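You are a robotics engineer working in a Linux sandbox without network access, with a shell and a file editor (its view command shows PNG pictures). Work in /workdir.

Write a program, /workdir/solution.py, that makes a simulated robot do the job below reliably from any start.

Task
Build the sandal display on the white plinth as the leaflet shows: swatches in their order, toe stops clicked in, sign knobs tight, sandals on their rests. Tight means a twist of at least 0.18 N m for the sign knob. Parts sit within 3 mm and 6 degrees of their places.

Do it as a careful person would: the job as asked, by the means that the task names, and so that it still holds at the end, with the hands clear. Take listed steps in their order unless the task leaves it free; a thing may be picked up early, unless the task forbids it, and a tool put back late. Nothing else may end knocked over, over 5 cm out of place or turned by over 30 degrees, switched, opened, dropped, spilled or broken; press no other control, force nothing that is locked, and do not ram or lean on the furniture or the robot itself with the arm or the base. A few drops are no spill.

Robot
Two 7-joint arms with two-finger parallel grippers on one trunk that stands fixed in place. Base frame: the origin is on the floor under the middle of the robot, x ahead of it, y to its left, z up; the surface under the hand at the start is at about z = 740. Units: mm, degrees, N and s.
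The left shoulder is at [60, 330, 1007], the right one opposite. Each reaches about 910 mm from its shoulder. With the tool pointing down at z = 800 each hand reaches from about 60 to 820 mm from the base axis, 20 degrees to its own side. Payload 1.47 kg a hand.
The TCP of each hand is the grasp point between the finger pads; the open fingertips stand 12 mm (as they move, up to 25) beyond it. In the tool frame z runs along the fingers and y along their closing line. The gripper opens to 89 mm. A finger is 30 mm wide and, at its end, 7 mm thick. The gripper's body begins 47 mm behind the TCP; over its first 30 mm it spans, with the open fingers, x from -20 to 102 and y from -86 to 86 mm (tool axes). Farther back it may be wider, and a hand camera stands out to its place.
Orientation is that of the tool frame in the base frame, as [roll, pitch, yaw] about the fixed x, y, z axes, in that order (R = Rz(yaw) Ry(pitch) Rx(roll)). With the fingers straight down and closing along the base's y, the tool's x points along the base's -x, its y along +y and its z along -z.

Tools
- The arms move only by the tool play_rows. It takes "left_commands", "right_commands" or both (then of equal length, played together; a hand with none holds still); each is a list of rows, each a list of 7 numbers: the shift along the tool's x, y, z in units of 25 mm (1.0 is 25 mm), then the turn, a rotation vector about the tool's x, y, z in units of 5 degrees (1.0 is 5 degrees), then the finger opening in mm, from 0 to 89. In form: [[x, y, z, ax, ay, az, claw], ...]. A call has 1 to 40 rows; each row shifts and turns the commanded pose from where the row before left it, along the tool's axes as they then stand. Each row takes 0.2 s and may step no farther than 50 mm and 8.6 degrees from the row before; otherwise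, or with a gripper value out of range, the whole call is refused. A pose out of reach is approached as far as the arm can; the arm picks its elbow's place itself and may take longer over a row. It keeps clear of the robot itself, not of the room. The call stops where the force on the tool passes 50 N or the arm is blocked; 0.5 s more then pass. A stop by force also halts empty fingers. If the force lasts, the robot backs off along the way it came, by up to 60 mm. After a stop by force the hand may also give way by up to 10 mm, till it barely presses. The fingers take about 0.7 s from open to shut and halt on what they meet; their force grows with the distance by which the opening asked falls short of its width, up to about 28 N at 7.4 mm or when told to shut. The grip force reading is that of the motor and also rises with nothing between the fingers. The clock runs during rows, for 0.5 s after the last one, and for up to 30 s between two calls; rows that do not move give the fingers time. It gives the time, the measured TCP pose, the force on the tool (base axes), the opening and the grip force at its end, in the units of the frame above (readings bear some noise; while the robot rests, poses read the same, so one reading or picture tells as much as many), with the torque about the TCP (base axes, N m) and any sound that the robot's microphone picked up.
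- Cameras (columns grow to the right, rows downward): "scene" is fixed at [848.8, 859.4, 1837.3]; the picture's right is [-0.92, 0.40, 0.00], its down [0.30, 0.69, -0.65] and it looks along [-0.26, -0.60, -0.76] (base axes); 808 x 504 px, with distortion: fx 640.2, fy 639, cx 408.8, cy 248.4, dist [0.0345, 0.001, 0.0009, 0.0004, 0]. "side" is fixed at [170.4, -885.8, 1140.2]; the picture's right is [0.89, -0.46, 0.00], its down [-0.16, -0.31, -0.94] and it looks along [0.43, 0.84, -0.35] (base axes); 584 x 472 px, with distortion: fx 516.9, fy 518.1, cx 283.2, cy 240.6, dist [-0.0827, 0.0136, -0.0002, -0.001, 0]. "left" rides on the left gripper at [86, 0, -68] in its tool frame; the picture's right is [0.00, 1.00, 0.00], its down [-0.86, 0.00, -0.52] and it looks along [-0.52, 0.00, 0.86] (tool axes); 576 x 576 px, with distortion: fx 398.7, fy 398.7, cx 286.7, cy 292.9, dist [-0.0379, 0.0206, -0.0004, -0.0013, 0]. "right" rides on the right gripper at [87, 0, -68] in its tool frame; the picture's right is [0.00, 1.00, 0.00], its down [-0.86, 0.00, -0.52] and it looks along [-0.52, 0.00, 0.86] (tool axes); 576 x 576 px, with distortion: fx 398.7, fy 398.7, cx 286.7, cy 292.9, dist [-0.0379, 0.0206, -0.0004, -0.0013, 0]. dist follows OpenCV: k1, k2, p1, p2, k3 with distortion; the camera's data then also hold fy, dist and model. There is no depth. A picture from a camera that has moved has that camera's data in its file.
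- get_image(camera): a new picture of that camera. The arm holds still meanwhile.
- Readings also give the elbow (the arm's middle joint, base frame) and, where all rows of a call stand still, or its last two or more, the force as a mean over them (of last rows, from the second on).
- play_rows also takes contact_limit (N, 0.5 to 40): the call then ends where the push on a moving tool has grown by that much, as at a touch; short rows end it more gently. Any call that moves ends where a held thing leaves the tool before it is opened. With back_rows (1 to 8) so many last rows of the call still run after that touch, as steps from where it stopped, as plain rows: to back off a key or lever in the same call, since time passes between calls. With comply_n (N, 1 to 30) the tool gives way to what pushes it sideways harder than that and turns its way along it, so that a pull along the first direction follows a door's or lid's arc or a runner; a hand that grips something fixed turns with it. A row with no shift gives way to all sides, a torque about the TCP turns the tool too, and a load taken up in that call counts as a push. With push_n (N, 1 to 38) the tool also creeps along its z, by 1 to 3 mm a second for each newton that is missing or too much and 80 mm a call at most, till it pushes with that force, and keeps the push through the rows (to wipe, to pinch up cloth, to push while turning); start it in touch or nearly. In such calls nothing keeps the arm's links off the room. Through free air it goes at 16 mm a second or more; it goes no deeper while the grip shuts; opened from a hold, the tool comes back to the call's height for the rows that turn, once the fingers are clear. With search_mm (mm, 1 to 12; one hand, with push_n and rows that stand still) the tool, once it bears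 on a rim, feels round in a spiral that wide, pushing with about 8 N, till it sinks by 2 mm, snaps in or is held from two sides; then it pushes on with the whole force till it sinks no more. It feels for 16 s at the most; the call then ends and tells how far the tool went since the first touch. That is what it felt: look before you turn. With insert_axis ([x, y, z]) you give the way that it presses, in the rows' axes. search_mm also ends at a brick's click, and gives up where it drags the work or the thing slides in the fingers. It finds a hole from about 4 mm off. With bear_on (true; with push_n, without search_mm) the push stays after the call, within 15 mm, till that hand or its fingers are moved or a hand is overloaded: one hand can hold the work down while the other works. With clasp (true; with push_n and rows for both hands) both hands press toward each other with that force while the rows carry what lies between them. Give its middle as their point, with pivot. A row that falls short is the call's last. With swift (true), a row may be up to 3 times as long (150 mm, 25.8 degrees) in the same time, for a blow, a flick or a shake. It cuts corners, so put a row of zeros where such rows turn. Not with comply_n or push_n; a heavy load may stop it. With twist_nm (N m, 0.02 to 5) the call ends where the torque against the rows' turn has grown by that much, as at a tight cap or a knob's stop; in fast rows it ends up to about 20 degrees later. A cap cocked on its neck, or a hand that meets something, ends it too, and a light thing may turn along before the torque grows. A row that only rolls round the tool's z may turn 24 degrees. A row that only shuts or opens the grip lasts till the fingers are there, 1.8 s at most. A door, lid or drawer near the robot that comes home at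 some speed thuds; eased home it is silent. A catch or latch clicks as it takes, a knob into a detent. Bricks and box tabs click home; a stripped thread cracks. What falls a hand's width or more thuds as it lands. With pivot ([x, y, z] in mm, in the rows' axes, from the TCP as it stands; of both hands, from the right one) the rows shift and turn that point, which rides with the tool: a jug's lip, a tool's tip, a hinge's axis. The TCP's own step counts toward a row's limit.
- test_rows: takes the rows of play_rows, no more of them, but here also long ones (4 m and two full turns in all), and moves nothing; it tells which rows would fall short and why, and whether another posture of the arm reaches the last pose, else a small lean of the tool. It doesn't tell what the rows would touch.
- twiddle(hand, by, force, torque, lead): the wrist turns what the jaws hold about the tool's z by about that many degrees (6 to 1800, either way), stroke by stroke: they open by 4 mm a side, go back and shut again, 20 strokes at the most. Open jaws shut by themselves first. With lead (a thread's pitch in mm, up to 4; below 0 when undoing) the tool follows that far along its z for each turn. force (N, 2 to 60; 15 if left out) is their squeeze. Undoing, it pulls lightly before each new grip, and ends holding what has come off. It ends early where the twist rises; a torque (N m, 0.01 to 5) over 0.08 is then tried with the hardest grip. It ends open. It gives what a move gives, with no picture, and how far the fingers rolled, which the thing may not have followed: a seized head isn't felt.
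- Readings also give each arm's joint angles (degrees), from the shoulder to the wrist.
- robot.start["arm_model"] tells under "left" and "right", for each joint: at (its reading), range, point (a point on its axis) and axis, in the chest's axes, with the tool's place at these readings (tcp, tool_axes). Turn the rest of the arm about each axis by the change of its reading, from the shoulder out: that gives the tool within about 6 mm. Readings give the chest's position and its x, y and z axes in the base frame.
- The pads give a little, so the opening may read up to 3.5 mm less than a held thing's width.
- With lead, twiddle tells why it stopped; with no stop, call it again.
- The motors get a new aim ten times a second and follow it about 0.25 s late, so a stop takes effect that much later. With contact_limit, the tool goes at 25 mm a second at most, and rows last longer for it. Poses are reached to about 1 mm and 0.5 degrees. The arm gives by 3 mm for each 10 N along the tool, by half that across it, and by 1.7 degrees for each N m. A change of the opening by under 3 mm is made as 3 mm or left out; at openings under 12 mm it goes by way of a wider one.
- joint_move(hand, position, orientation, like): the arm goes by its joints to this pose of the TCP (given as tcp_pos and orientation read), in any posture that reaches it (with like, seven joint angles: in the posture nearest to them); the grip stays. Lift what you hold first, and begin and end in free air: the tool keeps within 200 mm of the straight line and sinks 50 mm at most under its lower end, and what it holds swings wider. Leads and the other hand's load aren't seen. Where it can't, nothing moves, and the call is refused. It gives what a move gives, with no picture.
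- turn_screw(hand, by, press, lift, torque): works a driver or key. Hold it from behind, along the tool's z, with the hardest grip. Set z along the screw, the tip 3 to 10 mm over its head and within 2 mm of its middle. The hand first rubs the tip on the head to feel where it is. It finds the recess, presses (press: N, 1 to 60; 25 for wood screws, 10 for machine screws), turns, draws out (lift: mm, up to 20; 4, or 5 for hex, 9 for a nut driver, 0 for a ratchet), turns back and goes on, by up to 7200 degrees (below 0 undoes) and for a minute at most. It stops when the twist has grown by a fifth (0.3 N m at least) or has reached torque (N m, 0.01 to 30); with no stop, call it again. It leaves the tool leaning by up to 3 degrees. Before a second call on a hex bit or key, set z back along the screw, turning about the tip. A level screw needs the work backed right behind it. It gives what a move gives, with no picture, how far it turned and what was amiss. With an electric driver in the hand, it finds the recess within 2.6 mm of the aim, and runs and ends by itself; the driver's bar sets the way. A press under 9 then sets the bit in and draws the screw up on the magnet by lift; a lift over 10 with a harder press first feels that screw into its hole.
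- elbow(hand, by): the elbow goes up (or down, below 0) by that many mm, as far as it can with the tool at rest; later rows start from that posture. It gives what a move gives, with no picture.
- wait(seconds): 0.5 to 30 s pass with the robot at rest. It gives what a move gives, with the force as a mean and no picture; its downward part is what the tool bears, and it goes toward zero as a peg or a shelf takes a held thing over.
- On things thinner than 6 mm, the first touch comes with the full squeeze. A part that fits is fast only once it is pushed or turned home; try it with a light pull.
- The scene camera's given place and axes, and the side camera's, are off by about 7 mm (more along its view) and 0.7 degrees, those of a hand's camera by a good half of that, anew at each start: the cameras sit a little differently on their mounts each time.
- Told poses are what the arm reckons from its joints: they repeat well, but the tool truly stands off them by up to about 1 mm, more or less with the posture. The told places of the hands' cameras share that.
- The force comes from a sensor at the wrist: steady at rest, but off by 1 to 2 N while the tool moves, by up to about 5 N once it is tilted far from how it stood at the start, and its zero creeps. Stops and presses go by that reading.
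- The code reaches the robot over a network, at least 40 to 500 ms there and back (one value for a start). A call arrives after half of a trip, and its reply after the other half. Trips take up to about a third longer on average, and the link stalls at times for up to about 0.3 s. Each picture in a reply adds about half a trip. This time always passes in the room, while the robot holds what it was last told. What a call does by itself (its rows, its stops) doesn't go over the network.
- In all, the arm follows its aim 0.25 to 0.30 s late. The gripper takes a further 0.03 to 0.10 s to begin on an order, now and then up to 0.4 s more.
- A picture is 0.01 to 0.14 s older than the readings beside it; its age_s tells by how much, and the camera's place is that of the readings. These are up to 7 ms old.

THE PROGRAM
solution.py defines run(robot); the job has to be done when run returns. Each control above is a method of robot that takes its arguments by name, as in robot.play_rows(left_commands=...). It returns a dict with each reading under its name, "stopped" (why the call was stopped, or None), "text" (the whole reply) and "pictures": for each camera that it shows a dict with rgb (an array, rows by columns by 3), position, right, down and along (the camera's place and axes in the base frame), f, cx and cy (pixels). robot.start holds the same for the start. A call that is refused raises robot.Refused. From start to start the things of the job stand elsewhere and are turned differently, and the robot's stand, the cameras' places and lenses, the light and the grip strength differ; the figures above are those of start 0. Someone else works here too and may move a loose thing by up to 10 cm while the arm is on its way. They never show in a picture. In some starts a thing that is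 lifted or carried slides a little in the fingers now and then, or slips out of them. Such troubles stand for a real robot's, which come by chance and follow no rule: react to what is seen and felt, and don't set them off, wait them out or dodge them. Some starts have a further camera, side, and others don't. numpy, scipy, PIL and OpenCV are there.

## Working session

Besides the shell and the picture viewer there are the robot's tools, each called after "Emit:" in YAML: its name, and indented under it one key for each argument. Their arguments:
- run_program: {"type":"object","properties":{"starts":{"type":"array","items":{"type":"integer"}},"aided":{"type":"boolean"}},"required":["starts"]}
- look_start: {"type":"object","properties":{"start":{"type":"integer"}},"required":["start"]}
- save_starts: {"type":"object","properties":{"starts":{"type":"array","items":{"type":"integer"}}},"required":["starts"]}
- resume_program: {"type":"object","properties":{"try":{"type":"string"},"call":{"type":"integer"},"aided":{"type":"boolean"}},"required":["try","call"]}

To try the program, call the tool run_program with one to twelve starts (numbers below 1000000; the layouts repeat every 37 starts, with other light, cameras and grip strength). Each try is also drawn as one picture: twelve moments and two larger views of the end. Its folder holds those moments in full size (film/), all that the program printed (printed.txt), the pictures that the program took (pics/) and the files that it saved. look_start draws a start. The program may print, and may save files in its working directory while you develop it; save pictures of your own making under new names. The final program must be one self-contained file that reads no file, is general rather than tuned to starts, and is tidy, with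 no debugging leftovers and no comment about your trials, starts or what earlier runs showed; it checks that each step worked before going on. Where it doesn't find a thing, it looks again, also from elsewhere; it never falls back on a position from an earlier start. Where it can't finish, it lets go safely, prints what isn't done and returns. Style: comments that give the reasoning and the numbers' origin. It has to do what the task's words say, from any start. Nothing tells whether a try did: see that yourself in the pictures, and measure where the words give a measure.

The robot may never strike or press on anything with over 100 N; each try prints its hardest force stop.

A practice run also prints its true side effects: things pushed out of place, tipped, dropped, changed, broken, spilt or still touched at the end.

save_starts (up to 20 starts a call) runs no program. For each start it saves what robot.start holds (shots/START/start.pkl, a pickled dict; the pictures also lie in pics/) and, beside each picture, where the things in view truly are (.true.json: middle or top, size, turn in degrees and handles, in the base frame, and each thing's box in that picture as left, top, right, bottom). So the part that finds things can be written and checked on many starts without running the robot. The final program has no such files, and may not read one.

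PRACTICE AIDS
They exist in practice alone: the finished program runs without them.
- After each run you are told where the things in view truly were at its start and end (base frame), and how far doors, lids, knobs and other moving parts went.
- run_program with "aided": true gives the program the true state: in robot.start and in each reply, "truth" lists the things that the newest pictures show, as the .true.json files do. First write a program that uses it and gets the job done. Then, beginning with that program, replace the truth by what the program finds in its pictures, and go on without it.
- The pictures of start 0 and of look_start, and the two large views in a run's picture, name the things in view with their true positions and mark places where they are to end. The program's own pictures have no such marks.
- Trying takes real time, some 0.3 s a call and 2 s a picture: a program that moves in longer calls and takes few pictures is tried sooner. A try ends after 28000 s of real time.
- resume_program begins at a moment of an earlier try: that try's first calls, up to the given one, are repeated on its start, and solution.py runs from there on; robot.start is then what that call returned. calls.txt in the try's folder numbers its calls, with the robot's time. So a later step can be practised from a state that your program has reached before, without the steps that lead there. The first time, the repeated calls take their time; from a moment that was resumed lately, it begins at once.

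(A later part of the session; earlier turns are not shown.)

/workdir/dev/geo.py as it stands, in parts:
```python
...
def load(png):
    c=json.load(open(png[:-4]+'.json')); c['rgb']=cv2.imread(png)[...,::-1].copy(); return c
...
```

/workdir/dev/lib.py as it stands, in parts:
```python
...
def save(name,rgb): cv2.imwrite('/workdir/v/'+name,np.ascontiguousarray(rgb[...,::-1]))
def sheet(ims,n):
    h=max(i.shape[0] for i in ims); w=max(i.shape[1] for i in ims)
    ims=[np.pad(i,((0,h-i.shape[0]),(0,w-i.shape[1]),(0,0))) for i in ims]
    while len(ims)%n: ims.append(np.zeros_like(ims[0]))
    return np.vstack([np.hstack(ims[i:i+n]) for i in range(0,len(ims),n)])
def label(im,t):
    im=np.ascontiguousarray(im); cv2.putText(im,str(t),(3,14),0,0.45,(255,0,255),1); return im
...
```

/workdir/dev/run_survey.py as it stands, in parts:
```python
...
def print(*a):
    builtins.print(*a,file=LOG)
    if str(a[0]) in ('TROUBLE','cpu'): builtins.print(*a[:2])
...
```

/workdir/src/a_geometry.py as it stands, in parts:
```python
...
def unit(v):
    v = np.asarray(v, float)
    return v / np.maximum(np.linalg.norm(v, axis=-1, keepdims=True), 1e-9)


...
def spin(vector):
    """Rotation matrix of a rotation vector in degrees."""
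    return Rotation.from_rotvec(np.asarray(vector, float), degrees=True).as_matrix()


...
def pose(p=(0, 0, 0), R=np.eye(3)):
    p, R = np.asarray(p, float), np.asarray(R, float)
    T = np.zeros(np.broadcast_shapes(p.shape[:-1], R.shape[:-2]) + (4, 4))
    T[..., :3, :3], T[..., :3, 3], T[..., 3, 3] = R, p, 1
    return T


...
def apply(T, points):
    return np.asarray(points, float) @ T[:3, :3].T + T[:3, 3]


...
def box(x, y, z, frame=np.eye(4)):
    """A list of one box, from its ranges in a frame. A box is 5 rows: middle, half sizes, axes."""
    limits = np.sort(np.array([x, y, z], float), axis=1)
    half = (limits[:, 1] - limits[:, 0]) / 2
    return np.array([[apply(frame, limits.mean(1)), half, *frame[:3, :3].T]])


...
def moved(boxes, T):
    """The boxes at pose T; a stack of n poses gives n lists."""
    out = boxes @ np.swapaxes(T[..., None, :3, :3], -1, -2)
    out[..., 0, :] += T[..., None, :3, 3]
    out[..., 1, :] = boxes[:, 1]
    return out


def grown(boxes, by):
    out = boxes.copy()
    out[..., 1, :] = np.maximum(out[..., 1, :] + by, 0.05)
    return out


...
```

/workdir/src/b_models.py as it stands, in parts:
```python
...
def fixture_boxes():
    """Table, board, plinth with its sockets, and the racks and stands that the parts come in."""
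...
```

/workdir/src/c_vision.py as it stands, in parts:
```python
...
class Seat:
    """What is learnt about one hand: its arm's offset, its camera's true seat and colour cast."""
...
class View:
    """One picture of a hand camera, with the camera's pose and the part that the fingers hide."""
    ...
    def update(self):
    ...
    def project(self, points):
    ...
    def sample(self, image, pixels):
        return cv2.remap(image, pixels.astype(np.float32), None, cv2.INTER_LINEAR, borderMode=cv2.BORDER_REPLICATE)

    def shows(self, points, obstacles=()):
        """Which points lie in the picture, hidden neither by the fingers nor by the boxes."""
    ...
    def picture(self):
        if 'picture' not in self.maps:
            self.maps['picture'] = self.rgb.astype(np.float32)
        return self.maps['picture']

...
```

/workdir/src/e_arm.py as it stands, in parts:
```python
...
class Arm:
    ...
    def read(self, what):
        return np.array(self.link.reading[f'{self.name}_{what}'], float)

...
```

Emit:
run_program:
  starts: [4,7,18,20,27,28,32,36,54,68]
  aided: true

```text
start 4: the program ran to its end; ended at 139 s after 95 calls; force stops 0; side effects: none; picture: runs/023_start4/film.png
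truly, at the start (base frame, mm): yellow leather swatch middle [653.0, -95.0, 761.0], turned 90.0 degrees; black leather swatch middle [720.0, -148.0, 753.0], turned -89.0 degrees; green leather swatch middle [698.0, -305.0, 756.0], turned 83.0 degrees; red leather swatch middle [627.0, -317.0, 761.0], turned 12.0 degrees; blue leather swatch middle [675.0, -358.0, 752.0], turned 13.0 degrees; ticket holder middle [352.0, -310.0, 762.0], turned -90.0 degrees; display ticket middle [351.0, 502.0, 773.0], turned -90.0 degrees; short post middle [515.0, 505.0, 787.0], turned 90.0 degrees; shoe rest middle [464.0, 420.0, 781.0], turned -180.0 degrees; sign pole middle [570.0, 505.0, 853.0], turned 90.0 degrees; chalk two-strap sandal middle [465.0, 316.0, 774.0], turned -180.0 degrees; long post middle [515.0, -315.0, 802.0], turned 90.0 degrees; shoe rest middle [464.0, -230.0, 781.0], turned -180.0 degrees; sign pole middle [570.0, -315.0, 853.0], turned 90.0 degrees; chalk two-strap sandal middle [431.0, -111.0, 774.0], turned -1.0 degrees; display sign middle [714.0, 406.0, 752.0], turned -89.0 degrees
truly, at the end (base frame, mm): yellow leather swatch middle [653.0, -95.0, 761.0], turned 90.0 degrees; black leather swatch middle [720.0, -148.0, 753.0], turned -89.0 degrees; green leather swatch middle [698.0, -305.0, 756.0], turned 83.0 degrees; red leather swatch middle [627.0, -317.0, 761.0], turned 12.0 degrees; blue leather swatch middle [675.0, -358.0, 752.0], turned 13.0 degrees; ticket holder middle [352.0, -310.0, 762.0], turned -90.0 degrees; display ticket middle [351.0, 502.0, 773.0], turned -90.0 degrees; short post middle [515.0, 505.0, 787.0], turned 90.0 degrees; shoe rest middle [464.0, 420.0, 781.0], turned -180.0 degrees; sign pole middle [570.0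, 505.0, 853.0], turned 90.0 degrees; chalk two-strap sandal middle [465.0, 316.0, 774.0], turned -180.0 degrees; long post middle [515.0, -315.0, 802.0], turned 90.0 degrees; shoe rest middle [464.0, -230.0, 781.0], turned -180.0 degrees; sign pole middle [570.0, -315.0, 853.0], turned 90.0 degrees; chalk two-strap sandal middle [431.0, -111.0, 774.0], turned -1.0 degrees; display sign middle [714.0, 406.0, 752.0], turned -89.0 degrees
cpu 2.767196869

start 7: the program ran to its end; ended at 122 s after 96 calls; force stops 0; side effects: none; picture: runs/023_start7/film.png
truly, at the start (base frame, mm): yellow leather swatch middle [666.0, -197.0, 761.0], turned -168.0 degrees; black leather swatch middle [707.0, -248.0, 753.0], turned 93.0 degrees; green leather swatch middle [604.0, -380.0, 761.0], turned 91.0 degrees; red leather swatch middle [717.0, -373.0, 753.0], turned 96.0 degrees; blue leather swatch middle [609.0, -140.0, 761.0], turned -171.0 degrees; ticket holder middle [401.0, -430.0, 752.0], turned 2.0 degrees; display ticket middle [353.0, 452.0, 773.0], turned -90.0 degrees; short post middle [515.0, 455.0, 787.0], turned 90.0 degrees; shoe rest middle [464.0, 370.0, 781.0], turned 180.0 degrees; sign pole middle [570.0, 455.0, 853.0], turned 90.0 degrees; chalk two-strap sandal middle [465.0, 265.0, 774.0], turned 180.0 degrees; long post middle [515.0, -365.0, 802.0], turned 90.0 degrees; shoe rest middle [464.0, -280.0, 781.0], turned -180.0 degrees; sign pole middle [570.0, -365.0, 853.0], turned 90.0 degrees; chalk two-strap sandal middle [465.0, -175.0, 774.0], turned 180.0 degrees; display sign middle [653.0, 350.0, 777.0], turned -90.0 degrees
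truly, at the end (base frame, mm): yellow leather swatch middle [666.0, -197.0, 761.0], turned -168.0 degrees; black leather swatch middle [707.0, -248.0, 753.0], turned 93.0 degrees; green leather swatch middle [604.0, -380.0, 761.0], turned 91.0 degrees; red leather swatch middle [717.0, -373.0, 753.0], turned 96.0 degrees; blue leather swatch middle [609.0, -140.0, 761.0], turned -171.0 degrees; ticket holder middle [401.0, -430.0, 752.0], turned 2.0 degrees; display ticket middle [353.0, 452.0, 773.0], turned -90.0 degrees; short post middle [515.0, 455.0, 787.0], turned 90.0 degrees; shoe rest middle [464.0, 370.0, 781.0], turned 180.0 degrees; sign pole middle [570.0, 455.0, 853.0], turned 90.0 degrees; chalk two-strap sandal middle [465.0, 265.0, 774.0], turned 180.0 degrees; long post middle [515.0, -365.0, 802.0], turned 90.0 degrees; shoe rest middle [464.0, -280.0, 781.0], turned 180.0 degrees; sign pole middle [570.0, -365.0, 853.0], turned 90.0 degrees; chalk two-strap sandal middle [465.0, -175.0, 774.0], turned 180.0 degrees; display sign middle [653.0, 350.0, 777.0], turned -90.0 degrees
cpu 2.71828549

start 18: the program ran to its end; ended at 137 s after 89 calls; force stops 0; side effects: none; picture: runs/023_start18/film.png
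truly, at the start (base frame, mm): yellow leather swatch middle [526.0, -475.0, 753.0], turned -176.0 degrees; black leather swatch middle [696.0, -324.0, 761.0], turned -134.0 degrees; green leather swatch middle [676.0, -253.0, 761.0], turned 102.0 degrees; red leather swatch middle [677.0, -390.0, 761.0], turned -105.0 degrees; blue leather swatch middle [749.0, -248.0, 752.0], turned 0.0 degrees; ticket holder middle [373.0, -459.0, 753.0], turned -29.0 degrees; display ticket middle [403.0, 402.0, 773.0], turned -90.0 degrees; short post middle [565.0, 405.0, 787.0], turned 90.0 degrees; shoe rest middle [514.0, 320.0, 781.0], turned -180.0 degrees; sign pole middle [620.0, 405.0, 853.0], turned 90.0 degrees; chalk two-strap sandal middle [515.0, 216.0, 774.0], turned -180.0 degrees; long post middle [565.0, -415.0, 802.0], turned 90.0 degrees; shoe rest middle [514.0, -330.0, 781.0], turned -180.0 degrees; sign pole middle [620.0, -415.0, 853.0], turned 90.0 degrees; chalk two-strap sandal middle [488.0, -235.0, 774.0], turned 3.0 degrees; display sign middle [752.0, 353.0, 776.0], turned 129.0 degrees
truly, at the end (base frame, mm): yellow leather swatch middle [526.0, -475.0, 753.0], turned -176.0 degrees; black leather swatch middle [696.0, -324.0, 761.0], turned -134.0 degrees; green leather swatch middle [676.0, -253.0, 761.0], turned 102.0 degrees; red leather swatch middle [677.0, -390.0, 761.0], turned -105.0 degrees; blue leather swatch middle [749.0, -248.0, 752.0], turned 0.0 degrees; ticket holder middle [373.0, -459.0, 753.0], turned -29.0 degrees; display ticket middle [403.0, 402.0, 773.0], turned -90.0 degrees; short post middle [565.0, 405.0, 787.0], turned 90.0 degrees; shoe rest middle [514.0, 320.0, 781.0], turned -180.0 degrees; sign pole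 middle [620.0, 405.0, 853.0], turned 90.0 degrees; chalk two-strap sandal middle [515.0, 216.0, 774.0], turned -180.0 degrees; long post middle [565.0, -415.0, 802.0], turned 90.0 degrees; shoe rest middle [514.0, -330.0, 781.0], turned -180.0 degrees; sign pole middle [620.0, -415.0, 853.0], turned 90.0 degrees; chalk two-strap sandal middle [488.0, -235.0, 774.0], turned 3.0 degrees; display sign middle [752.0, 353.0, 776.0], turned 129.0 degrees
cpu 2.90259602

start 20: the program ran to its end; ended at 114 s after 82 calls; force stops 0; side effects: none; picture: runs/023_start20/film.png
truly, at the start (base frame, mm): yellow leather swatch middle [730.0, -68.0, 761.0], turned -163.0 degrees; black leather swatch middle [703.0, -413.0, 761.0], turned 90.0 degrees; green leather swatch middle [676.0, -301.0, 761.0], turned 157.0 degrees; red leather swatch middle [681.0, -493.0, 761.0], turned 149.0 degrees; blue leather swatch middle [739.0, -507.0, 756.0], turned -158.0 degrees; ticket holder middle [399.0, -526.0, 752.0], turned -170.0 degrees; display ticket middle [403.0, 352.0, 773.0], turned -90.0 degrees; short post middle [565.0, 355.0, 787.0], turned 90.0 degrees; shoe rest middle [514.0, 270.0, 781.0], turned -180.0 degrees; sign pole middle [620.0, 355.0, 853.0], turned 90.0 degrees; chalk two-strap sandal middle [532.0, 169.0, 774.0], turned 172.0 degrees; long post middle [565.0, -465.0, 802.0], turned 90.0 degrees; shoe rest middle [514.0, -380.0, 781.0], turned -180.0 degrees; sign pole middle [620.0, -465.0, 853.0], turned 90.0 degrees; chalk two-strap sandal middle [515.0, -275.0, 774.0], turned -180.0 degrees; display sign middle [703.0, 250.0, 777.0], turned -90.0 degrees
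truly, at the end (base frame, mm): yellow leather swatch middle [730.0, -68.0, 761.0], turned -163.0 degrees; black leather swatch middle [703.0, -413.0, 761.0], turned 90.0 degrees; green leather swatch middle [676.0, -301.0, 761.0], turned 157.0 degrees; red leather swatch middle [681.0, -493.0, 761.0], turned 149.0 degrees; blue leather swatch middle [739.0, -507.0, 756.0], turned -158.0 degrees; ticket holder middle [399.0, -526.0, 752.0], turned -170.0 degrees; display ticket middle [403.0, 352.0, 773.0], turned -90.0 degrees; short post middle [565.0, 355.0, 787.0], turned 90.0 degrees; shoe rest middle [514.0, 270.0, 781.0], turned -180.0 degrees; sign pole middle [620.0, 355.0, 853.0], turned 90.0 degrees; chalk two-strap sandal middle [532.0, 169.0, 774.0], turned 172.0 degrees; long post middle [565.0, -465.0, 802.0], turned 90.0 degrees; shoe rest middle [514.0, -380.0, 781.0], turned -180.0 degrees; sign pole middle [620.0, -465.0, 853.0], turned 90.0 degrees; chalk two-strap sandal middle [515.0, -275.0, 774.0], turned -180.0 degrees; display sign middle [703.0, 250.0, 777.0], turned -90.0 degrees
TROUBLE the right arm finds no place to look from
cpu 3.61613441

start 27: the program ran to its end; ended at 143 s after 88 calls; force stops 0; side effects: none; picture: runs/023_start27/film.png
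truly, at the start (base frame, mm): yellow leather swatch middle [626.0, -251.0, 761.0], turned -157.0 degrees; black leather swatch middle [618.0, -339.0, 761.0], turned 150.0 degrees; green leather swatch middle [697.0, -197.0, 756.0], turned 78.0 degrees; red leather swatch middle [621.0, -427.0, 753.0], turned -4.0 degrees; blue leather swatch middle [700.0, -243.0, 752.0], turned -98.0 degrees; ticket holder middle [333.0, -421.0, 752.0], turned 155.0 degrees; display ticket middle [353.0, 452.0, 773.0], turned -90.0 degrees; short post middle [515.0, 455.0, 787.0], turned 90.0 degrees; shoe rest middle [464.0, 370.0, 781.0], turned -180.0 degrees; sign pole middle [570.0, 455.0, 853.0], turned 90.0 degrees; chalk two-strap sandal middle [465.0, 266.0, 774.0], turned -180.0 degrees; long post middle [515.0, -365.0, 802.0], turned 90.0 degrees; shoe rest middle [464.0, -280.0, 781.0], turned -180.0 degrees; sign pole middle [570.0, -365.0, 853.0], turned 90.0 degrees; chalk two-strap sandal middle [465.0, -175.0, 774.0], turned -180.0 degrees; display sign middle [653.0, 350.0, 777.0], turned -90.0 degrees
truly, at the end (base frame, mm): yellow leather swatch middle [626.0, -251.0, 761.0], turned -157.0 degrees; black leather swatch middle [618.0, -339.0, 761.0], turned 150.0 degrees; green leather swatch middle [698.0, -197.0, 756.0], turned 78.0 degrees; red leather swatch middle [621.0, -427.0, 753.0], turned -4.0 degrees; blue leather swatch middle [700.0, -243.0, 752.0], turned -98.0 degrees; ticket holder middle [333.0, -421.0, 752.0], turned 155.0 degrees; display ticket middle [353.0, 452.0, 773.0], turned -90.0 degrees; short post middle [515.0, 455.0, 787.0], turned 90.0 degrees; shoe rest middle [464.0, 370.0, 781.0], turned -180.0 degrees; sign pole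 middle [570.0, 455.0, 853.0], turned 90.0 degrees; chalk two-strap sandal middle [465.0, 266.0, 774.0], turned -180.0 degrees; long post middle [515.0, -365.0, 802.0], turned 90.0 degrees; shoe rest middle [464.0, -280.0, 781.0], turned -180.0 degrees; sign pole middle [570.0, -365.0, 853.0], turned 90.0 degrees; chalk two-strap sandal middle [465.0, -175.0, 774.0], turned -180.0 degrees; display sign middle [653.0, 350.0, 777.0], turned -90.0 degrees
TROUBLE the right arm finds no place to look from
cpu 3.684991369

start 28: the program ran to its end; ended at 120 s after 91 calls; force stops 0; side effects: none; picture: runs/023_start28/film.png
truly, at the start (base frame, mm): yellow leather swatch middle [696.0, -273.0, 761.0], turned -79.0 degrees; black leather swatch middle [749.0, -455.0, 752.0], turned 80.0 degrees; green leather swatch middle [688.0, -409.0, 761.0], turned 3.0 degrees; red leather swatch middle [613.0, -510.0, 752.0], turned -117.0 degrees; blue leather swatch middle [751.0, -393.0, 755.0], turned 15.0 degrees; ticket holder middle [384.0, -484.0, 762.0], turned 68.0 degrees; display ticket middle [403.0, 352.0, 773.0], turned -90.0 degrees; short post middle [565.0, 355.0, 787.0], turned 90.0 degrees; shoe rest middle [514.0, 270.0, 781.0], turned -180.0 degrees; sign pole middle [620.0, 355.0, 853.0], turned 90.0 degrees; chalk two-strap sandal middle [515.0, 166.0, 774.0], turned -180.0 degrees; long post middle [565.0, -465.0, 802.0], turned 90.0 degrees; shoe rest middle [482.0, -406.0, 772.0], turned -176.0 degrees; sign pole middle [620.0, -465.0, 853.0], turned 90.0 degrees; chalk two-strap sandal middle [515.0, -275.0, 774.0], turned -180.0 degrees; display sign middle [703.0, 250.0, 777.0], turned -90.0 degrees
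truly, at the end (base frame, mm): yellow leather swatch middle [696.0, -273.0, 761.0], turned -79.0 degrees; black leather swatch middle [749.0, -455.0, 752.0], turned 80.0 degrees; green leather swatch middle [688.0, -409.0, 761.0], turned 3.0 degrees; red leather swatch middle [613.0, -510.0, 752.0], turned -117.0 degrees; blue leather swatch middle [751.0, -393.0, 755.0], turned 15.0 degrees; ticket holder middle [384.0, -484.0, 762.0], turned 68.0 degrees; display ticket middle [403.0, 352.0, 773.0], turned -90.0 degrees; short post middle [565.0, 355.0, 787.0], turned 90.0 degrees; shoe rest middle [514.0, 270.0, 781.0], turned -180.0 degrees; sign pole middle [620.0, 355.0, 853.0], turned 90.0 degrees; chalk two-strap sandal middle [515.0, 166.0, 774.0], turned -180.0 degrees; long post middle [565.0, -465.0, 802.0], turned 90.0 degrees; shoe rest middle [482.0, -406.0, 772.0], turned -176.0 degrees; sign pole middle [620.0, -465.0, 853.0], turned 90.0 degrees; chalk two-strap sandal middle [515.0, -275.0, 774.0], turned -180.0 degrees; display sign middle [703.0, 250.0, 777.0], turned -90.0 degrees
cpu 3.0346217

start 32: the program ran to its end; ended at 128 s after 107 calls; force stops 0; side effects: none; picture: runs/023_start32/film.png
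truly, at the start (base frame, mm): yellow leather swatch middle [753.0, -145.0, 761.0], turned 90.0 degrees; black leather swatch middle [707.0, -375.0, 761.0], turned -174.0 degrees; green leather swatch middle [728.0, -320.0, 761.0], turned 35.0 degrees; red leather swatch middle [798.0, -203.0, 756.0], turned -68.0 degrees; blue leather swatch middle [805.0, -302.0, 753.0], turned 91.0 degrees; ticket holder middle [814.0, -397.0, 752.0], turned -112.0 degrees; display ticket middle [453.0, 452.0, 773.0], turned -90.0 degrees; short post middle [615.0, 455.0, 787.0], turned 90.0 degrees; shoe rest middle [564.0, 370.0, 781.0], turned -180.0 degrees; sign pole middle [670.0, 455.0, 853.0], turned 90.0 degrees; chalk two-strap sandal middle [565.0, 266.0, 774.0], turned -180.0 degrees; long post middle [615.0, -365.0, 802.0], turned 90.0 degrees; shoe rest middle [564.0, -280.0, 781.0], turned -180.0 degrees; sign pole middle [670.0, -365.0, 853.0], turned 90.0 degrees; chalk two-strap sandal middle [565.0, -175.0, 774.0], turned -180.0 degrees; display sign middle [753.0, 350.0, 777.0], turned -90.0 degrees
truly, at the end (base frame, mm): yellow leather swatch middle [753.0, -145.0, 761.0], turned 90.0 degrees; black leather swatch middle [707.0, -375.0, 761.0], turned -174.0 degrees; green leather swatch middle [728.0, -320.0, 761.0], turned 35.0 degrees; red leather swatch middle [798.0, -203.0, 756.0], turned -68.0 degrees; blue leather swatch middle [805.0, -302.0, 753.0], turned 91.0 degrees; ticket holder middle [814.0, -397.0, 752.0], turned -112.0 degrees; display ticket middle [453.0, 452.0, 773.0], turned -90.0 degrees; short post middle [615.0, 455.0, 787.0], turned 90.0 degrees; shoe rest middle [564.0, 370.0, 781.0], turned -180.0 degrees; sign pole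 middle [670.0, 455.0, 853.0], turned 90.0 degrees; chalk two-strap sandal middle [565.0, 266.0, 774.0], turned -180.0 degrees; long post middle [615.0, -365.0, 802.0], turned 90.0 degrees; shoe rest middle [564.0, -280.0, 781.0], turned -180.0 degrees; sign pole middle [670.0, -365.0, 853.0], turned 90.0 degrees; chalk two-strap sandal middle [565.0, -175.0, 774.0], turned -180.0 degrees; display sign middle [753.0, 350.0, 777.0], turned -90.0 degrees
cpu 4.134661949

start 36: the program ran to its end; ended at 97 s after 86 calls; force stops 0; side effects: none; picture: runs/023_start36/film.png
truly, at the start (base frame, mm): yellow leather swatch middle [722.0, -283.0, 761.0], turned -52.0 degrees; black leather swatch middle [549.0, -559.0, 752.0], turned -23.0 degrees; green leather swatch middle [718.0, -363.0, 761.0], turned 104.0 degrees; red leather swatch middle [698.0, -490.0, 761.0], turned -58.0 degrees; blue leather swatch middle [676.0, -367.0, 761.0], turned 176.0 degrees; ticket holder middle [359.0, -521.0, 753.0], turned -96.0 degrees; display ticket middle [403.0, 302.0, 773.0], turned -90.0 degrees; short post middle [565.0, 305.0, 787.0], turned 90.0 degrees; shoe rest middle [483.0, 225.0, 773.0], turned 174.0 degrees; sign pole middle [620.0, 305.0, 853.0], turned 90.0 degrees; chalk two-strap sandal middle [515.0, 116.0, 774.0], turned -180.0 degrees; long post middle [565.0, -515.0, 802.0], turned 90.0 degrees; shoe rest middle [514.0, -430.0, 781.0], turned -180.0 degrees; sign pole middle [620.0, -515.0, 853.0], turned 90.0 degrees; chalk two-strap sandal middle [515.0, -325.0, 774.0], turned -180.0 degrees; display sign middle [703.0, 200.0, 777.0], turned -90.0 degrees
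truly, at the end (base frame, mm): yellow leather swatch middle [722.0, -283.0, 761.0], turned -52.0 degrees; black leather swatch middle [549.0, -559.0, 752.0], turned -23.0 degrees; green leather swatch middle [718.0, -363.0, 761.0], turned 104.0 degrees; red leather swatch middle [698.0, -490.0, 761.0], turned -58.0 degrees; blue leather swatch middle [676.0, -367.0, 761.0], turned 176.0 degrees; ticket holder middle [359.0, -521.0, 753.0], turned -96.0 degrees; display ticket middle [403.0, 302.0, 773.0], turned -90.0 degrees; short post middle [565.0, 305.0, 787.0], turned 90.0 degrees; shoe rest middle [483.0, 225.0, 773.0], turned 174.0 degrees; sign pole middle [620.0, 305.0, 853.0], turned 90.0 degrees; chalk two-strap sandal middle [515.0, 116.0, 774.0], turned -180.0 degrees; long post middle [565.0, -515.0, 802.0], turned 90.0 degrees; shoe rest middle [514.0, -430.0, 781.0], turned -180.0 degrees; sign pole middle [620.0, -515.0, 853.0], turned 90.0 degrees; chalk two-strap sandal middle [515.0, -325.0, 774.0], turned -180.0 degrees; display sign middle [703.0, 200.0, 777.0], turned -90.0 degrees
cpu 3.9711486190000005

start 54: the program ran to its end; ended at 99 s after 84 calls; force stops 0; side effects: none; picture: runs/023_start54/film.png
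truly, at the start (base frame, mm): yellow leather swatch middle [753.0, -245.0, 761.0], turned 90.0 degrees; black leather swatch middle [523.0, -484.0, 761.0], turned 39.0 degrees; green leather swatch middle [726.0, -315.0, 761.0], turned -45.0 degrees; red leather swatch middle [792.0, -508.0, 752.0], turned -26.0 degrees; blue leather swatch middle [877.0, -358.0, 752.0], turned 138.0 degrees; ticket holder middle [445.0, -506.0, 759.0], turned -123.0 degrees; display ticket middle [453.0, 352.0, 773.0], turned -90.0 degrees; short post middle [615.0, 355.0, 787.0], turned 90.0 degrees; shoe rest middle [564.0, 270.0, 781.0], turned -180.0 degrees; sign pole middle [670.0, 355.0, 853.0], turned 90.0 degrees; chalk two-strap sandal middle [565.0, 166.0, 774.0], turned -180.0 degrees; long post middle [615.0, -465.0, 802.0], turned 90.0 degrees; shoe rest middle [564.0, -380.0, 781.0], turned -180.0 degrees; sign pole middle [670.0, -465.0, 853.0], turned 90.0 degrees; chalk two-strap sandal middle [565.0, -275.0, 774.0], turned -180.0 degrees; display sign middle [753.0, 250.0, 777.0], turned -90.0 degrees
truly, at the end (base frame, mm): yellow leather swatch middle [753.0, -245.0, 761.0], turned 90.0 degrees; black leather swatch middle [523.0, -484.0, 761.0], turned 39.0 degrees; green leather swatch middle [726.0, -315.0, 761.0], turned -45.0 degrees; red leather swatch middle [792.0, -508.0, 752.0], turned -26.0 degrees; blue leather swatch middle [877.0, -358.0, 752.0], turned 138.0 degrees; ticket holder middle [445.0, -506.0, 759.0], turned -123.0 degrees; display ticket middle [453.0, 352.0, 773.0], turned -90.0 degrees; short post middle [615.0, 355.0, 787.0], turned 90.0 degrees; shoe rest middle [564.0, 270.0, 781.0], turned -180.0 degrees; sign pole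 middle [670.0, 355.0, 853.0], turned 90.0 degrees; chalk two-strap sandal middle [565.0, 166.0, 774.0], turned -180.0 degrees; long post middle [615.0, -465.0, 802.0], turned 90.0 degrees; shoe rest middle [564.0, -380.0, 781.0], turned -180.0 degrees; sign pole middle [670.0, -465.0, 853.0], turned 90.0 degrees; chalk two-strap sandal middle [565.0, -275.0, 774.0], turned -180.0 degrees; display sign middle [753.0, 250.0, 777.0], turned -90.0 degrees
cpu 2.4135344

start 68: the program ran to its end; ended at 117 s after 99 calls; force stops 0; side effects: none; picture: runs/023_start68/film.png
truly, at the start (base frame, mm): yellow leather swatch middle [697.0, -434.0, 761.0], turned 35.0 degrees; black leather swatch middle [750.0, -430.0, 756.0], turned 69.0 degrees; green leather swatch middle [764.0, -539.0, 753.0], turned 92.0 degrees; red leather swatch middle [749.0, -484.0, 752.0], turned 141.0 degrees; blue leather swatch middle [727.0, -202.0, 761.0], turned 171.0 degrees; ticket holder middle [375.0, -573.0, 752.0], turned -20.0 degrees; display ticket middle [403.0, 302.0, 773.0], turned -90.0 degrees; short post middle [565.0, 305.0, 787.0], turned 90.0 degrees; shoe rest middle [514.0, 220.0, 781.0], turned -180.0 degrees; sign pole middle [620.0, 305.0, 853.0], turned 90.0 degrees; chalk two-strap sandal middle [505.0, 99.0, 774.0], turned -1.0 degrees; long post middle [565.0, -515.0, 802.0], turned 90.0 degrees; shoe rest middle [514.0, -430.0, 781.0], turned -180.0 degrees; sign pole middle [620.0, -515.0, 853.0], turned 90.0 degrees; chalk two-strap sandal middle [548.0, -336.0, 774.0], turned 7.0 degrees; display sign middle [703.0, 200.0, 777.0], turned -90.0 degrees
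truly, at the end (base frame, mm): yellow leather swatch middle [697.0, -434.0, 761.0], turned 35.0 degrees; black leather swatch middle [751.0, -430.0, 756.0], turned 69.0 degrees; green leather swatch middle [764.0, -539.0, 753.0], turned 92.0 degrees; red leather swatch middle [749.0, -484.0, 752.0], turned 141.0 degrees; blue leather swatch middle [727.0, -202.0, 761.0], turned 171.0 degrees; ticket holder middle [375.0, -573.0, 752.0], turned -20.0 degrees; display ticket middle [403.0, 302.0, 773.0], turned -90.0 degrees; short post middle [565.0, 305.0, 787.0], turned 90.0 degrees; shoe rest middle [514.0, 220.0, 781.0], turned -180.0 degrees; sign pole middle [620.0, 305.0, 853.0], turned 90.0 degrees; chalk two-strap sandal middle [505.0, 99.0, 774.0], turned -1.0 degrees; long post middle [565.0, -515.0, 802.0], turned 90.0 degrees; shoe rest middle [514.0, -430.0, 781.0], turned -180.0 degrees; sign pole middle [620.0, -515.0, 853.0], turned 90.0 degrees; chalk two-strap sandal middle [548.0, -336.0, 774.0], turned 7.0 degrees; display sign middle [703.0, 200.0, 777.0], turned -90.0 degrees
cpu 2.802142098
```

```bash
cd /workdir; cat runs/023_start32/log.txt | cut -c1-130
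```

```text
left t 5.8 p [ 498.   58. 1144.] roll -106 J7 -96 bend 104 J6 98 elbow err [ 25.  52. -10.]
left t 9.3 p [544.  41. 991.] roll -143 J7 -124 bend 87 J6 88 elbow err [ 56.  80. -30.]
left t 13.9 p [612. 136. 976.] roll -112 J7 -106 bend 83 J6 73 elbow err [  6.  59. -10.]
left t 16.9 p [625.  18. 991.] roll -11 J7 4 bend 66 J6 67 elbow err [ 40.  62. -16.]
left t 20.1 p [507.   6. 976.] roll 99 J7 115 bend 61 J6 74 elbow err [ 73.  50. -17.]
left t 24.5 p [569.  90. 990.] roll 144 J7 159 bend 87 J6 90 elbow err [ 43.  65. -19.]
touch 789.4 [-0.5 -0.2  0. ] -0.2 40.0 764.7726614294361
left t 36.0 p [ 478.  381. 1045.] roll 166 J7 168 bend 96 J6 92 elbow err [-0.  9. -0.]
left t 40.8 p [ 617.  267. 1028.] roll 110 J7 120 bend 89 J6 97 elbow err [27. 49. -9.]
left t 43.2 p [ 717.  355. 1047.] roll 46 J7 65 bend 54 J6 63 elbow err [ 14.  84. -19.]
right t 50.1 p [575.   4. 990.] roll -143 J7 -151 bend 93 J6 94 elbow err [ 23. -28.  -6.]
right t 53.1 p [520. 109. 976.] roll -107 J7 -115 bend 85 J6 92 elbow err [ 35. -18.  -8.]
right t 56.2 p [631.  66. 990.] roll -11 J7 -26 bend 72 J6 77 elbow err [ 43. -47. -21.]
right t 61.3 p [624. -37. 976.] roll 107 J7 101 bend 85 J6 76 elbow err [ 13. -52.  -9.]
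right t 64.3 p [543.  49. 990.] roll 143 J7 133 bend 94 J6 93 elbow err [ 28. -33.  -8.]
touch 789.0 [-0.2  0.3  0.5] -0.1 40.3 764.0375692721185
right t 75.2 p [ 479. -276. 1044.] roll 166 J7 165 bend 96 J6 92 elbow err [-0. -2.  0.]
right t 78.5 p [ 653. -164. 1022.] roll 66 J7 61 bend 84 J6 83 elbow err [  7. -22.  -2.]
right t 81.2 p [ 728. -311. 1046.] roll 70 J7 69 bend 71 J6 66 elbow err [ -2. -24.  -2.]
kit [594.6  45.3 764.8] [-0.01  0.02  0.07] [0.84 0.84 0.73 0.83 0.85 0.82 0.83 0.75 0.81 0.84] [np.float64(765.0), np.float64(764
[ 0.43  0.97 -0.18] [-4.98 -0.29  5.83] [-0.04 -0.12  0.11] [1.1101884  1.         0.88387716]
[-0.43 -0.96  0.18] [-1.55  1.67  3.09] [-0.34 -0.08 -0.49] [1.0305113 1.        0.9179809]
right t 89.8 p [ 690. -455.  876.] roll -79 J7 -73 bend 69 J6 68 elbow err [ 6. 16. -1.]
right t 92.2 p [ 690. -444.  951.] roll -92 J7 -88 bend 76 J6 75 elbow err [ 5. 24. -3.]
right t 98.1 p [ 780. -194.  849.] roll -44 J7 -44 bend 48 J6 46 elbow err [-1.  9. -2.]
right t 105.8 p [ 759. -183.  841.] roll 130 J7 116 bend 46 J6 50 elbow err [ 14. -45. -10.]
right t 111.8 p [ 793. -301.  893.] roll -14 J7 -16 bend 46 J6 44 elbow err [ 0. -2. -0.]
right t 117.0 p [ 761. -234.  867.] roll 104 J7 95 bend 62 J6 65 elbow err [  8. -27.  -6.]
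right t 122.1 p [ 803. -402.  890.] roll 41 J7 38 bend 55 J6 53 elbow err [ -3. -21.  -3.]
right t 128.1 p [ 757. -278.  909.] roll 101 J7 94 bend 69 J6 70 elbow err [  6. -22.  -4.]
cpu 4.134661949 t 128.1
```

```bash
cd /workdir; cat >> dev/lib.py <<'E'
def load_run(d):
    D=pickle.load(open(d+'/data.pkl','rb')); seats={}; V=[]
    for x in D['views']:
        v=View.__new__(View); v.__dict__.update(x)
        s=seats.setdefault(x['hand'],Seat()); s.__dict__.update(x['seat']); v.seat=s; v.update(); V.append(v)
    T={}
    for v in V:
        for t in v.truth or []: T.setdefault((t['name'],tuple(np.round(np.array(t['centre'])/8))),t)
    return D['kit'],V,list(T.values())
RUNS=sorted(glob.glob('/workdir/runs/021_*')+glob.glob('/workdir/runs/023_*'))
E
cat > /tmp/a.py <<'E'
exec(open('/workdir/dev/lib.py').read())
ims=[]
for d in [RUNS[i] for i in (2,5,6,7,8)]:
    kit,V,T=load_run(d)
    for v in V[:6]: ims.append(label(cv2.resize(v.rgb,(320,320),interpolation=cv2.INTER_AREA),d[-7:]))
save('a.png',sheet(ims,6))
E
python /tmp/a.py
```

```text
(no output)
```

View /workdir/v/a.png

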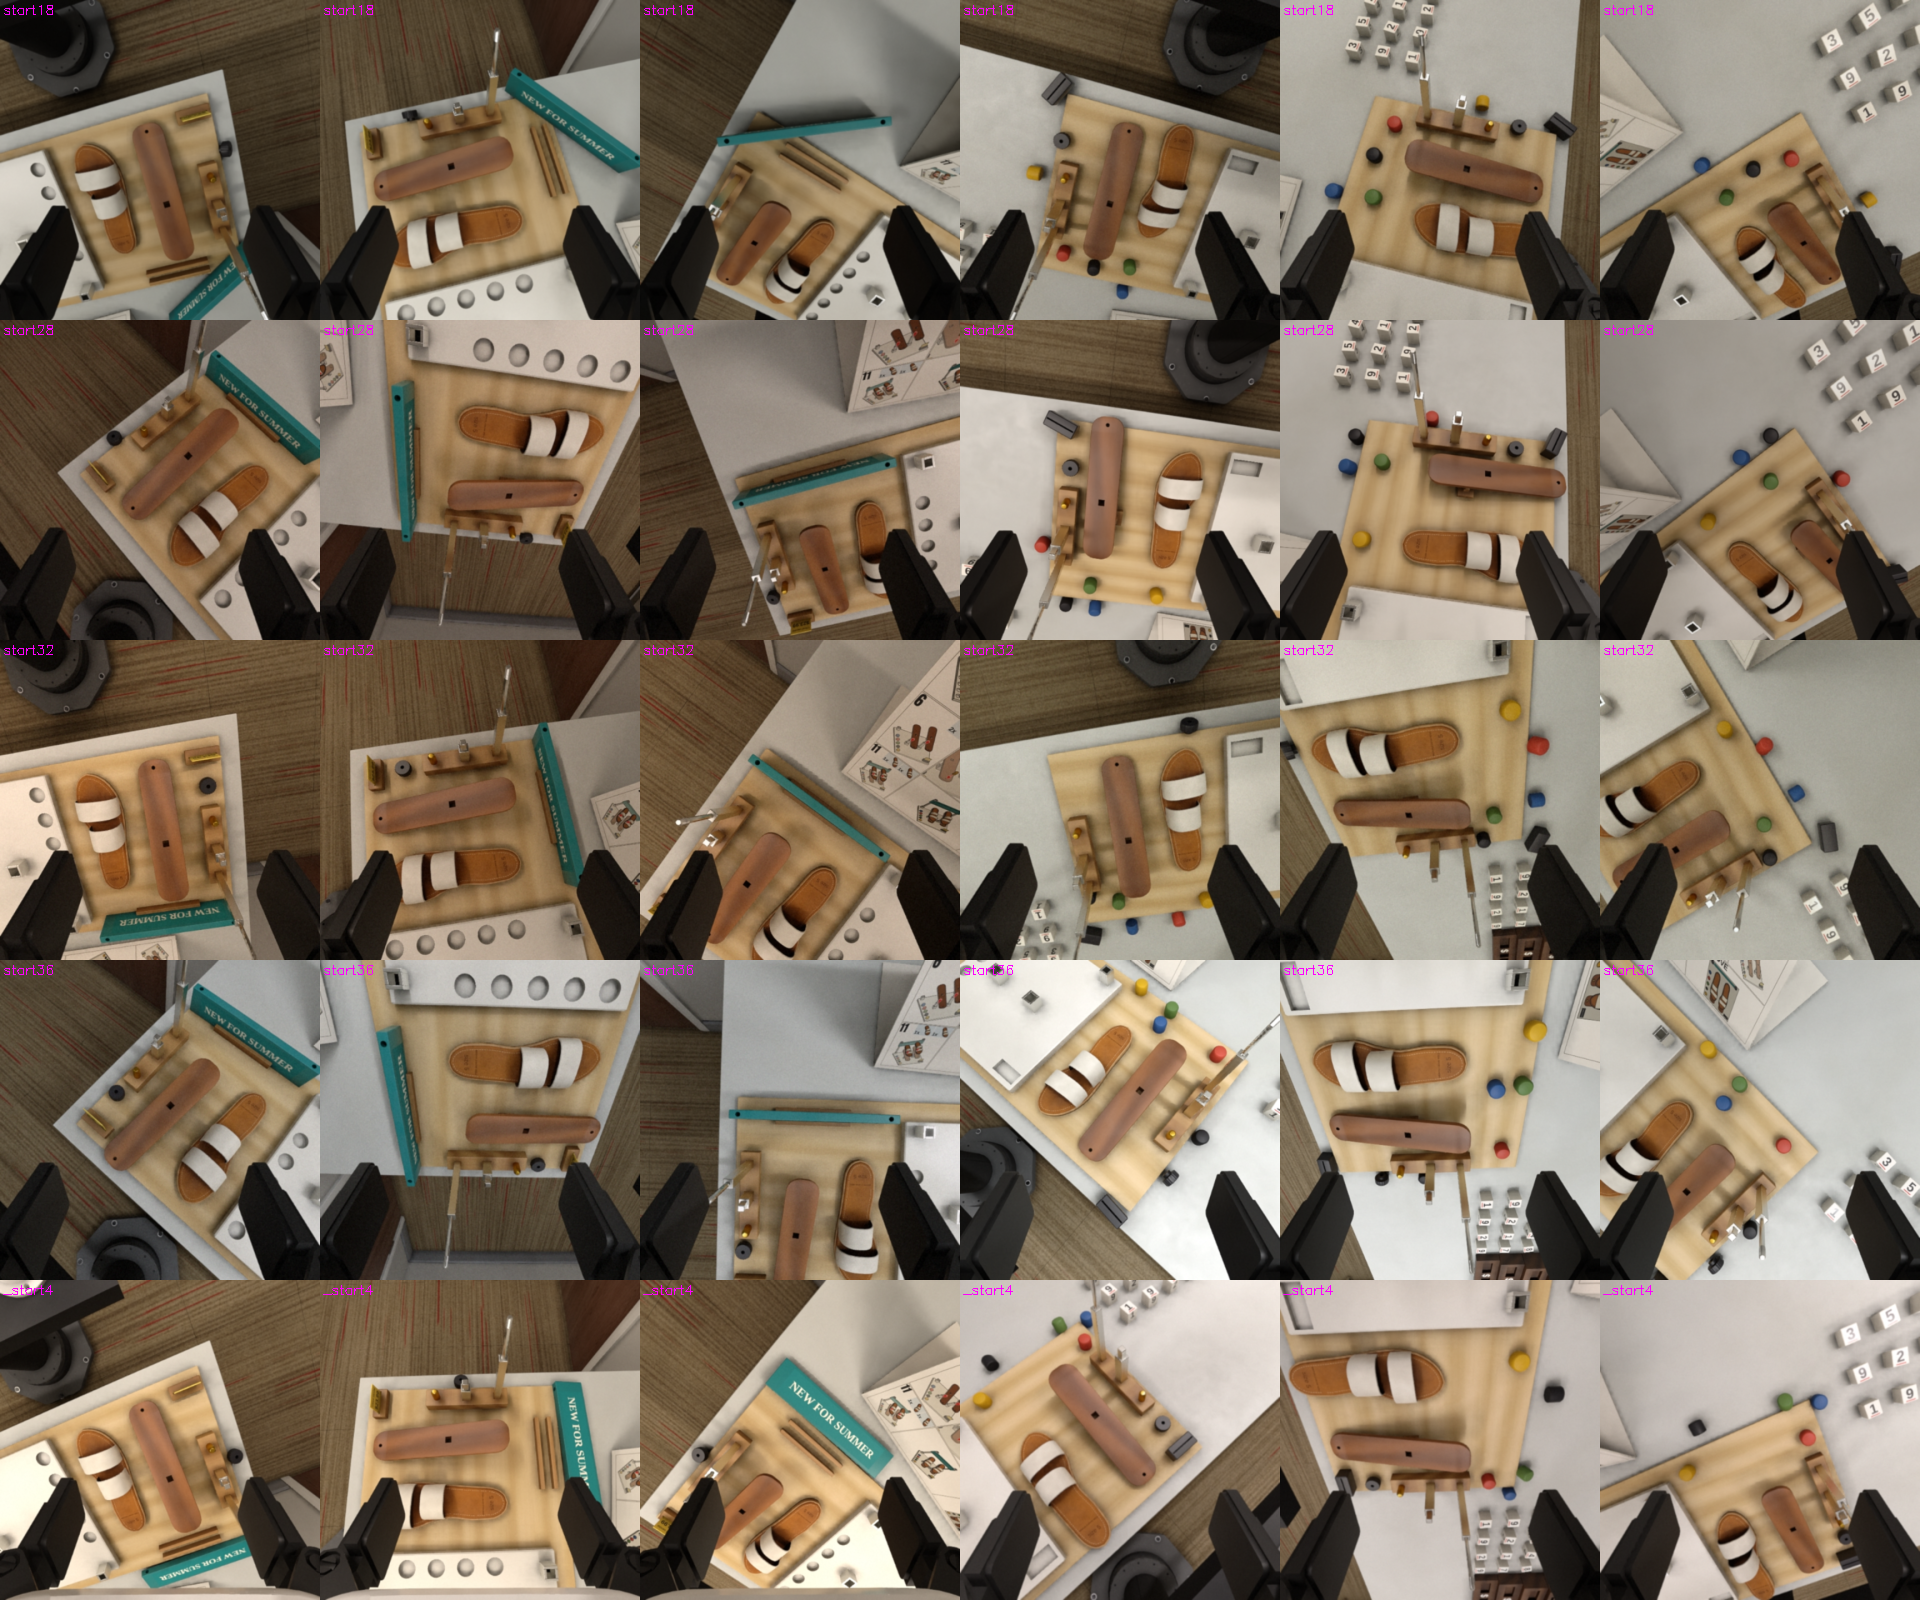

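```bash
cd /workdir; cat > /tmp/a.py <<'E'
exec(open('/workdir/dev/lib.py').read())
S={}
rng=np.random.default_rng(0)
for d in RUNS:
    kit,V,T=load_run(d); F=moved(fixture_boxes(),kit)
    ob=[F]
    for t in T:
        if t['tilt']<10: ob.append(box(*[(-s/2,s/2) for s in t['size']],pose(t['centre'],spin(Z*t['yaw']))))
        else: ob.append(box(*[(-13,13)]*3,pose(t['centre'])))
    for v in V:
        img=v.picture()/v.seat.white
        def add(n,P,skip=None):
            P=np.atleast_2d(P); o=np.vstack([b for i,b in enumerate(ob) if i!=skip]); ok=v.shows(P,grown(o,-1))
            if ok.any(): S.setdefault(n,[]).append(np.c_[v.sample(img,v.project(P[ok])[None])[0],np.full(ok.sum(),ref)])
        # reference brightness: board
        P=apply(kit,np.c_[rng.uniform(-160,180,600),rng.uniform(-430,430,600),np.full(600,-15.5)]); ok=v.shows(P,grown(np.vstack(ob),-1))
        if ok.sum()<5: continue
        ref=np.median(v.sample(img,v.project(P[ok])[None])[0,:,1])
        add('board',P[:60])
        add('table',apply(kit,np.c_[rng.uniform(195,300,12),rng.uniform(-500,-280,12),np.full(12,-24.5)]))
        add('plinth',apply(kit,np.c_[rng.uniform(-100,100,8),rng.uniform(-100,100,8),np.full(8,.5)]))
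        for s in (1,-1):
            add('rack',apply(kit,np.c_[rng.uniform(-20,5,3),s*410+rng.uniform(-12,12,3),np.full(3,6.5)]))
            add('brass',apply(kit,np.c_[-35+rng.uniform(-3,3,6),s*410+rng.uniform(-3,3,6),rng.uniform(14,26,6)]))
        for i,t in enumerate(T):
            c=np.array(t['centre']); n=t['name']; Q=pose(c,spin(Z*t['yaw']))
            if 'swatch' in n or 'holder' in n: add(n.split()[0] if 'swatch' in n else 'holder',c+unit(rng.normal(size=(10,3)))*7,i+1)
            elif 'sign'==n[-4:]: add('teal',apply(Q,np.c_[rng.uniform(100,112,5),np.zeros(5),np.zeros(5)]),i+1)
            elif 'ticket' in n: add('ticket',apply(Q,np.c_[rng.uniform(-18,18,6),np.zeros(6),rng.uniform(0,15,6)]),i+1)
            elif 'rest' in n: add('rest',apply(Q,np.c_[rng.uniform(-5,60,8),rng.uniform(-18,18,8),np.zeros(8)]),i+1)
            elif 'sandal' in n:
                add('tan',apply(Q,np.c_[rng.uniform(-100,-70,5),rng.uniform(-12,12,5),np.full(5,-11)]),i+1)
                add('strap',apply(Q,np.c_[rng.uniform(-3,12,3),rng.uniform(-12,12,3),np.full(3,24)]),i+1)
S={k:np.vstack(v) for k,v in S.items()}
pickle.dump(S,open('/tmp/S.pkl','wb'))
im=np.full((900,1800,3),255,np.uint8)
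cols=dict(board=(200,170,90),table=(150,150,150),plinth=(0,200,200),rack=(120,60,0),brass=(255,0,255),yellow=(255,200,0),black=(0,0,0),holder=(70,70,120),green=(0,160,0),red=(255,0,0),blue=(0,0,255),teal=(0,130,130),ticket=(150,200,0),rest=(150,30,60),tan=(255,120,0),strap=(200,200,255))
for j,(k,a) in enumerate(S.items()):
    L=np.log(a[:,:3]+6); u=L[:,0]-L[:,1]; w=L[:,1]-L[:,2]; l=L[:,1]-np.log(a[:,3]+6)
    print('%7s %5d rg'%(k,len(a)),np.percentile(u,[2,16,50,84,98]),'gb',np.percentile(w,[2,16,50,84,98]),'lum',np.percentile(l,[2,16,50,84,98]))
    for x,y,z in list(zip(u,w,l))[::max(1,len(u)//700)]:
        cv2.circle(im,(int(450+x*330),int(650-y*330)),1,cols[k],-1); cv2.circle(im,(int(1600+z*250),int(650-y*330)),1,cols[k],-1)
    cv2.putText(im,k,(5,20+20*j),0,0.6,cols[k],2)
for g in np.arange(-1,2,.5): im[int(650-g*330)%900,::4]=0; im[::4,int(450+g*330)]=0
save('a.png',im)
E
python /tmp/a.py
```

```text
  board  1707 rg [0.03 0.11 0.13 0.16 0.21] gb [0.06 0.22 0.26 0.32 0.41] lum [-0.65 -0.2   0.    0.11  0.22]
   rack   238 rg [0.17 0.2  0.23 0.26 0.3 ] gb [0.17 0.23 0.32 0.42 0.52] lum [-0.41 -0.28 -0.17 -0.08  0.03]
  brass   467 rg [0.15 0.24 0.39 0.54 0.63] gb [0.65 1.07 1.63 1.89 2.09] lum [-1.05 -0.89 -0.66 -0.18  0.25]
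 ticket   128 rg [0.12 0.13 0.16 0.24 0.27] gb [0.52 0.67 0.92 1.13 1.27] lum [-0.82 -0.48 -0.19  0.07  0.2 ]
   rest   845 rg [0.22 0.29 0.33 0.38 0.46] gb [0.14 0.21 0.28 0.36 0.48] lum [-0.86 -0.62 -0.45 -0.33 -0.13]
    tan  1201 rg [0.39 0.42 0.46 0.5  0.56] gb [0.49 0.6  0.7  0.8  0.91] lum [-0.9  -0.7  -0.57 -0.46 -0.36]
  strap   550 rg [0.   0.01 0.01 0.02 0.03] gb [0.01 0.02 0.02 0.03 0.04] lum [-0.01  0.18  0.27  0.38  0.49]
   teal   364 rg [-1.21 -1.06 -0.66 -0.48 -0.29] gb [-0.05 -0.03  0.04  0.08  0.14] lum [-0.68 -0.53 -0.42 -0.18 -0.06]
 plinth  1025 rg [-0.01 -0.   -0.    0.    0.01] gb [-0.02 -0.01 -0.    0.01  0.02] lum [0.04 0.22 0.31 0.37 0.48]
  table   917 rg [-0.03 -0.02 -0.02 -0.01  0.  ] gb [-0.02 -0.01 -0.01  0.    0.02] lum [-0.16  0.09  0.17  0.24  0.31]
 yellow  1068 rg [0.2  0.22 0.25 0.3  0.36] gb [0.88 1.08 1.4  1.73 1.96] lum [-0.73 -0.46 -0.15 -0.01  0.07]
  black   906 rg [-0.02  0.01  0.04  0.09  0.17] gb [-0.09 -0.06 -0.02  0.05  0.16] lum [-2.19 -1.88 -1.31 -0.97 -0.78]
  green   946 rg [-0.32 -0.29 -0.25 -0.22 -0.19] gb [0.37 0.47 0.59 0.78 0.87] lum [-1.01 -0.73 -0.38 -0.24 -0.17]
    red   810 rg [0.64 0.76 0.92 1.09 1.21] gb [0.08 0.14 0.22 0.31 0.44] lum [-1.68 -1.31 -0.85 -0.6  -0.47]
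   blue   980 rg [-0.55 -0.49 -0.42 -0.34 -0.24] gb [-0.56 -0.52 -0.46 -0.41 -0.35] lum [-1.5  -1.13 -0.69 -0.49 -0.37]
 holder   494 rg [-0.02 -0.    0.02  0.04  0.12] gb [-0.08 -0.06 -0.03  0.    0.16] lum [-2.14 -1.49 -0.84 -0.52 -0.39]
```

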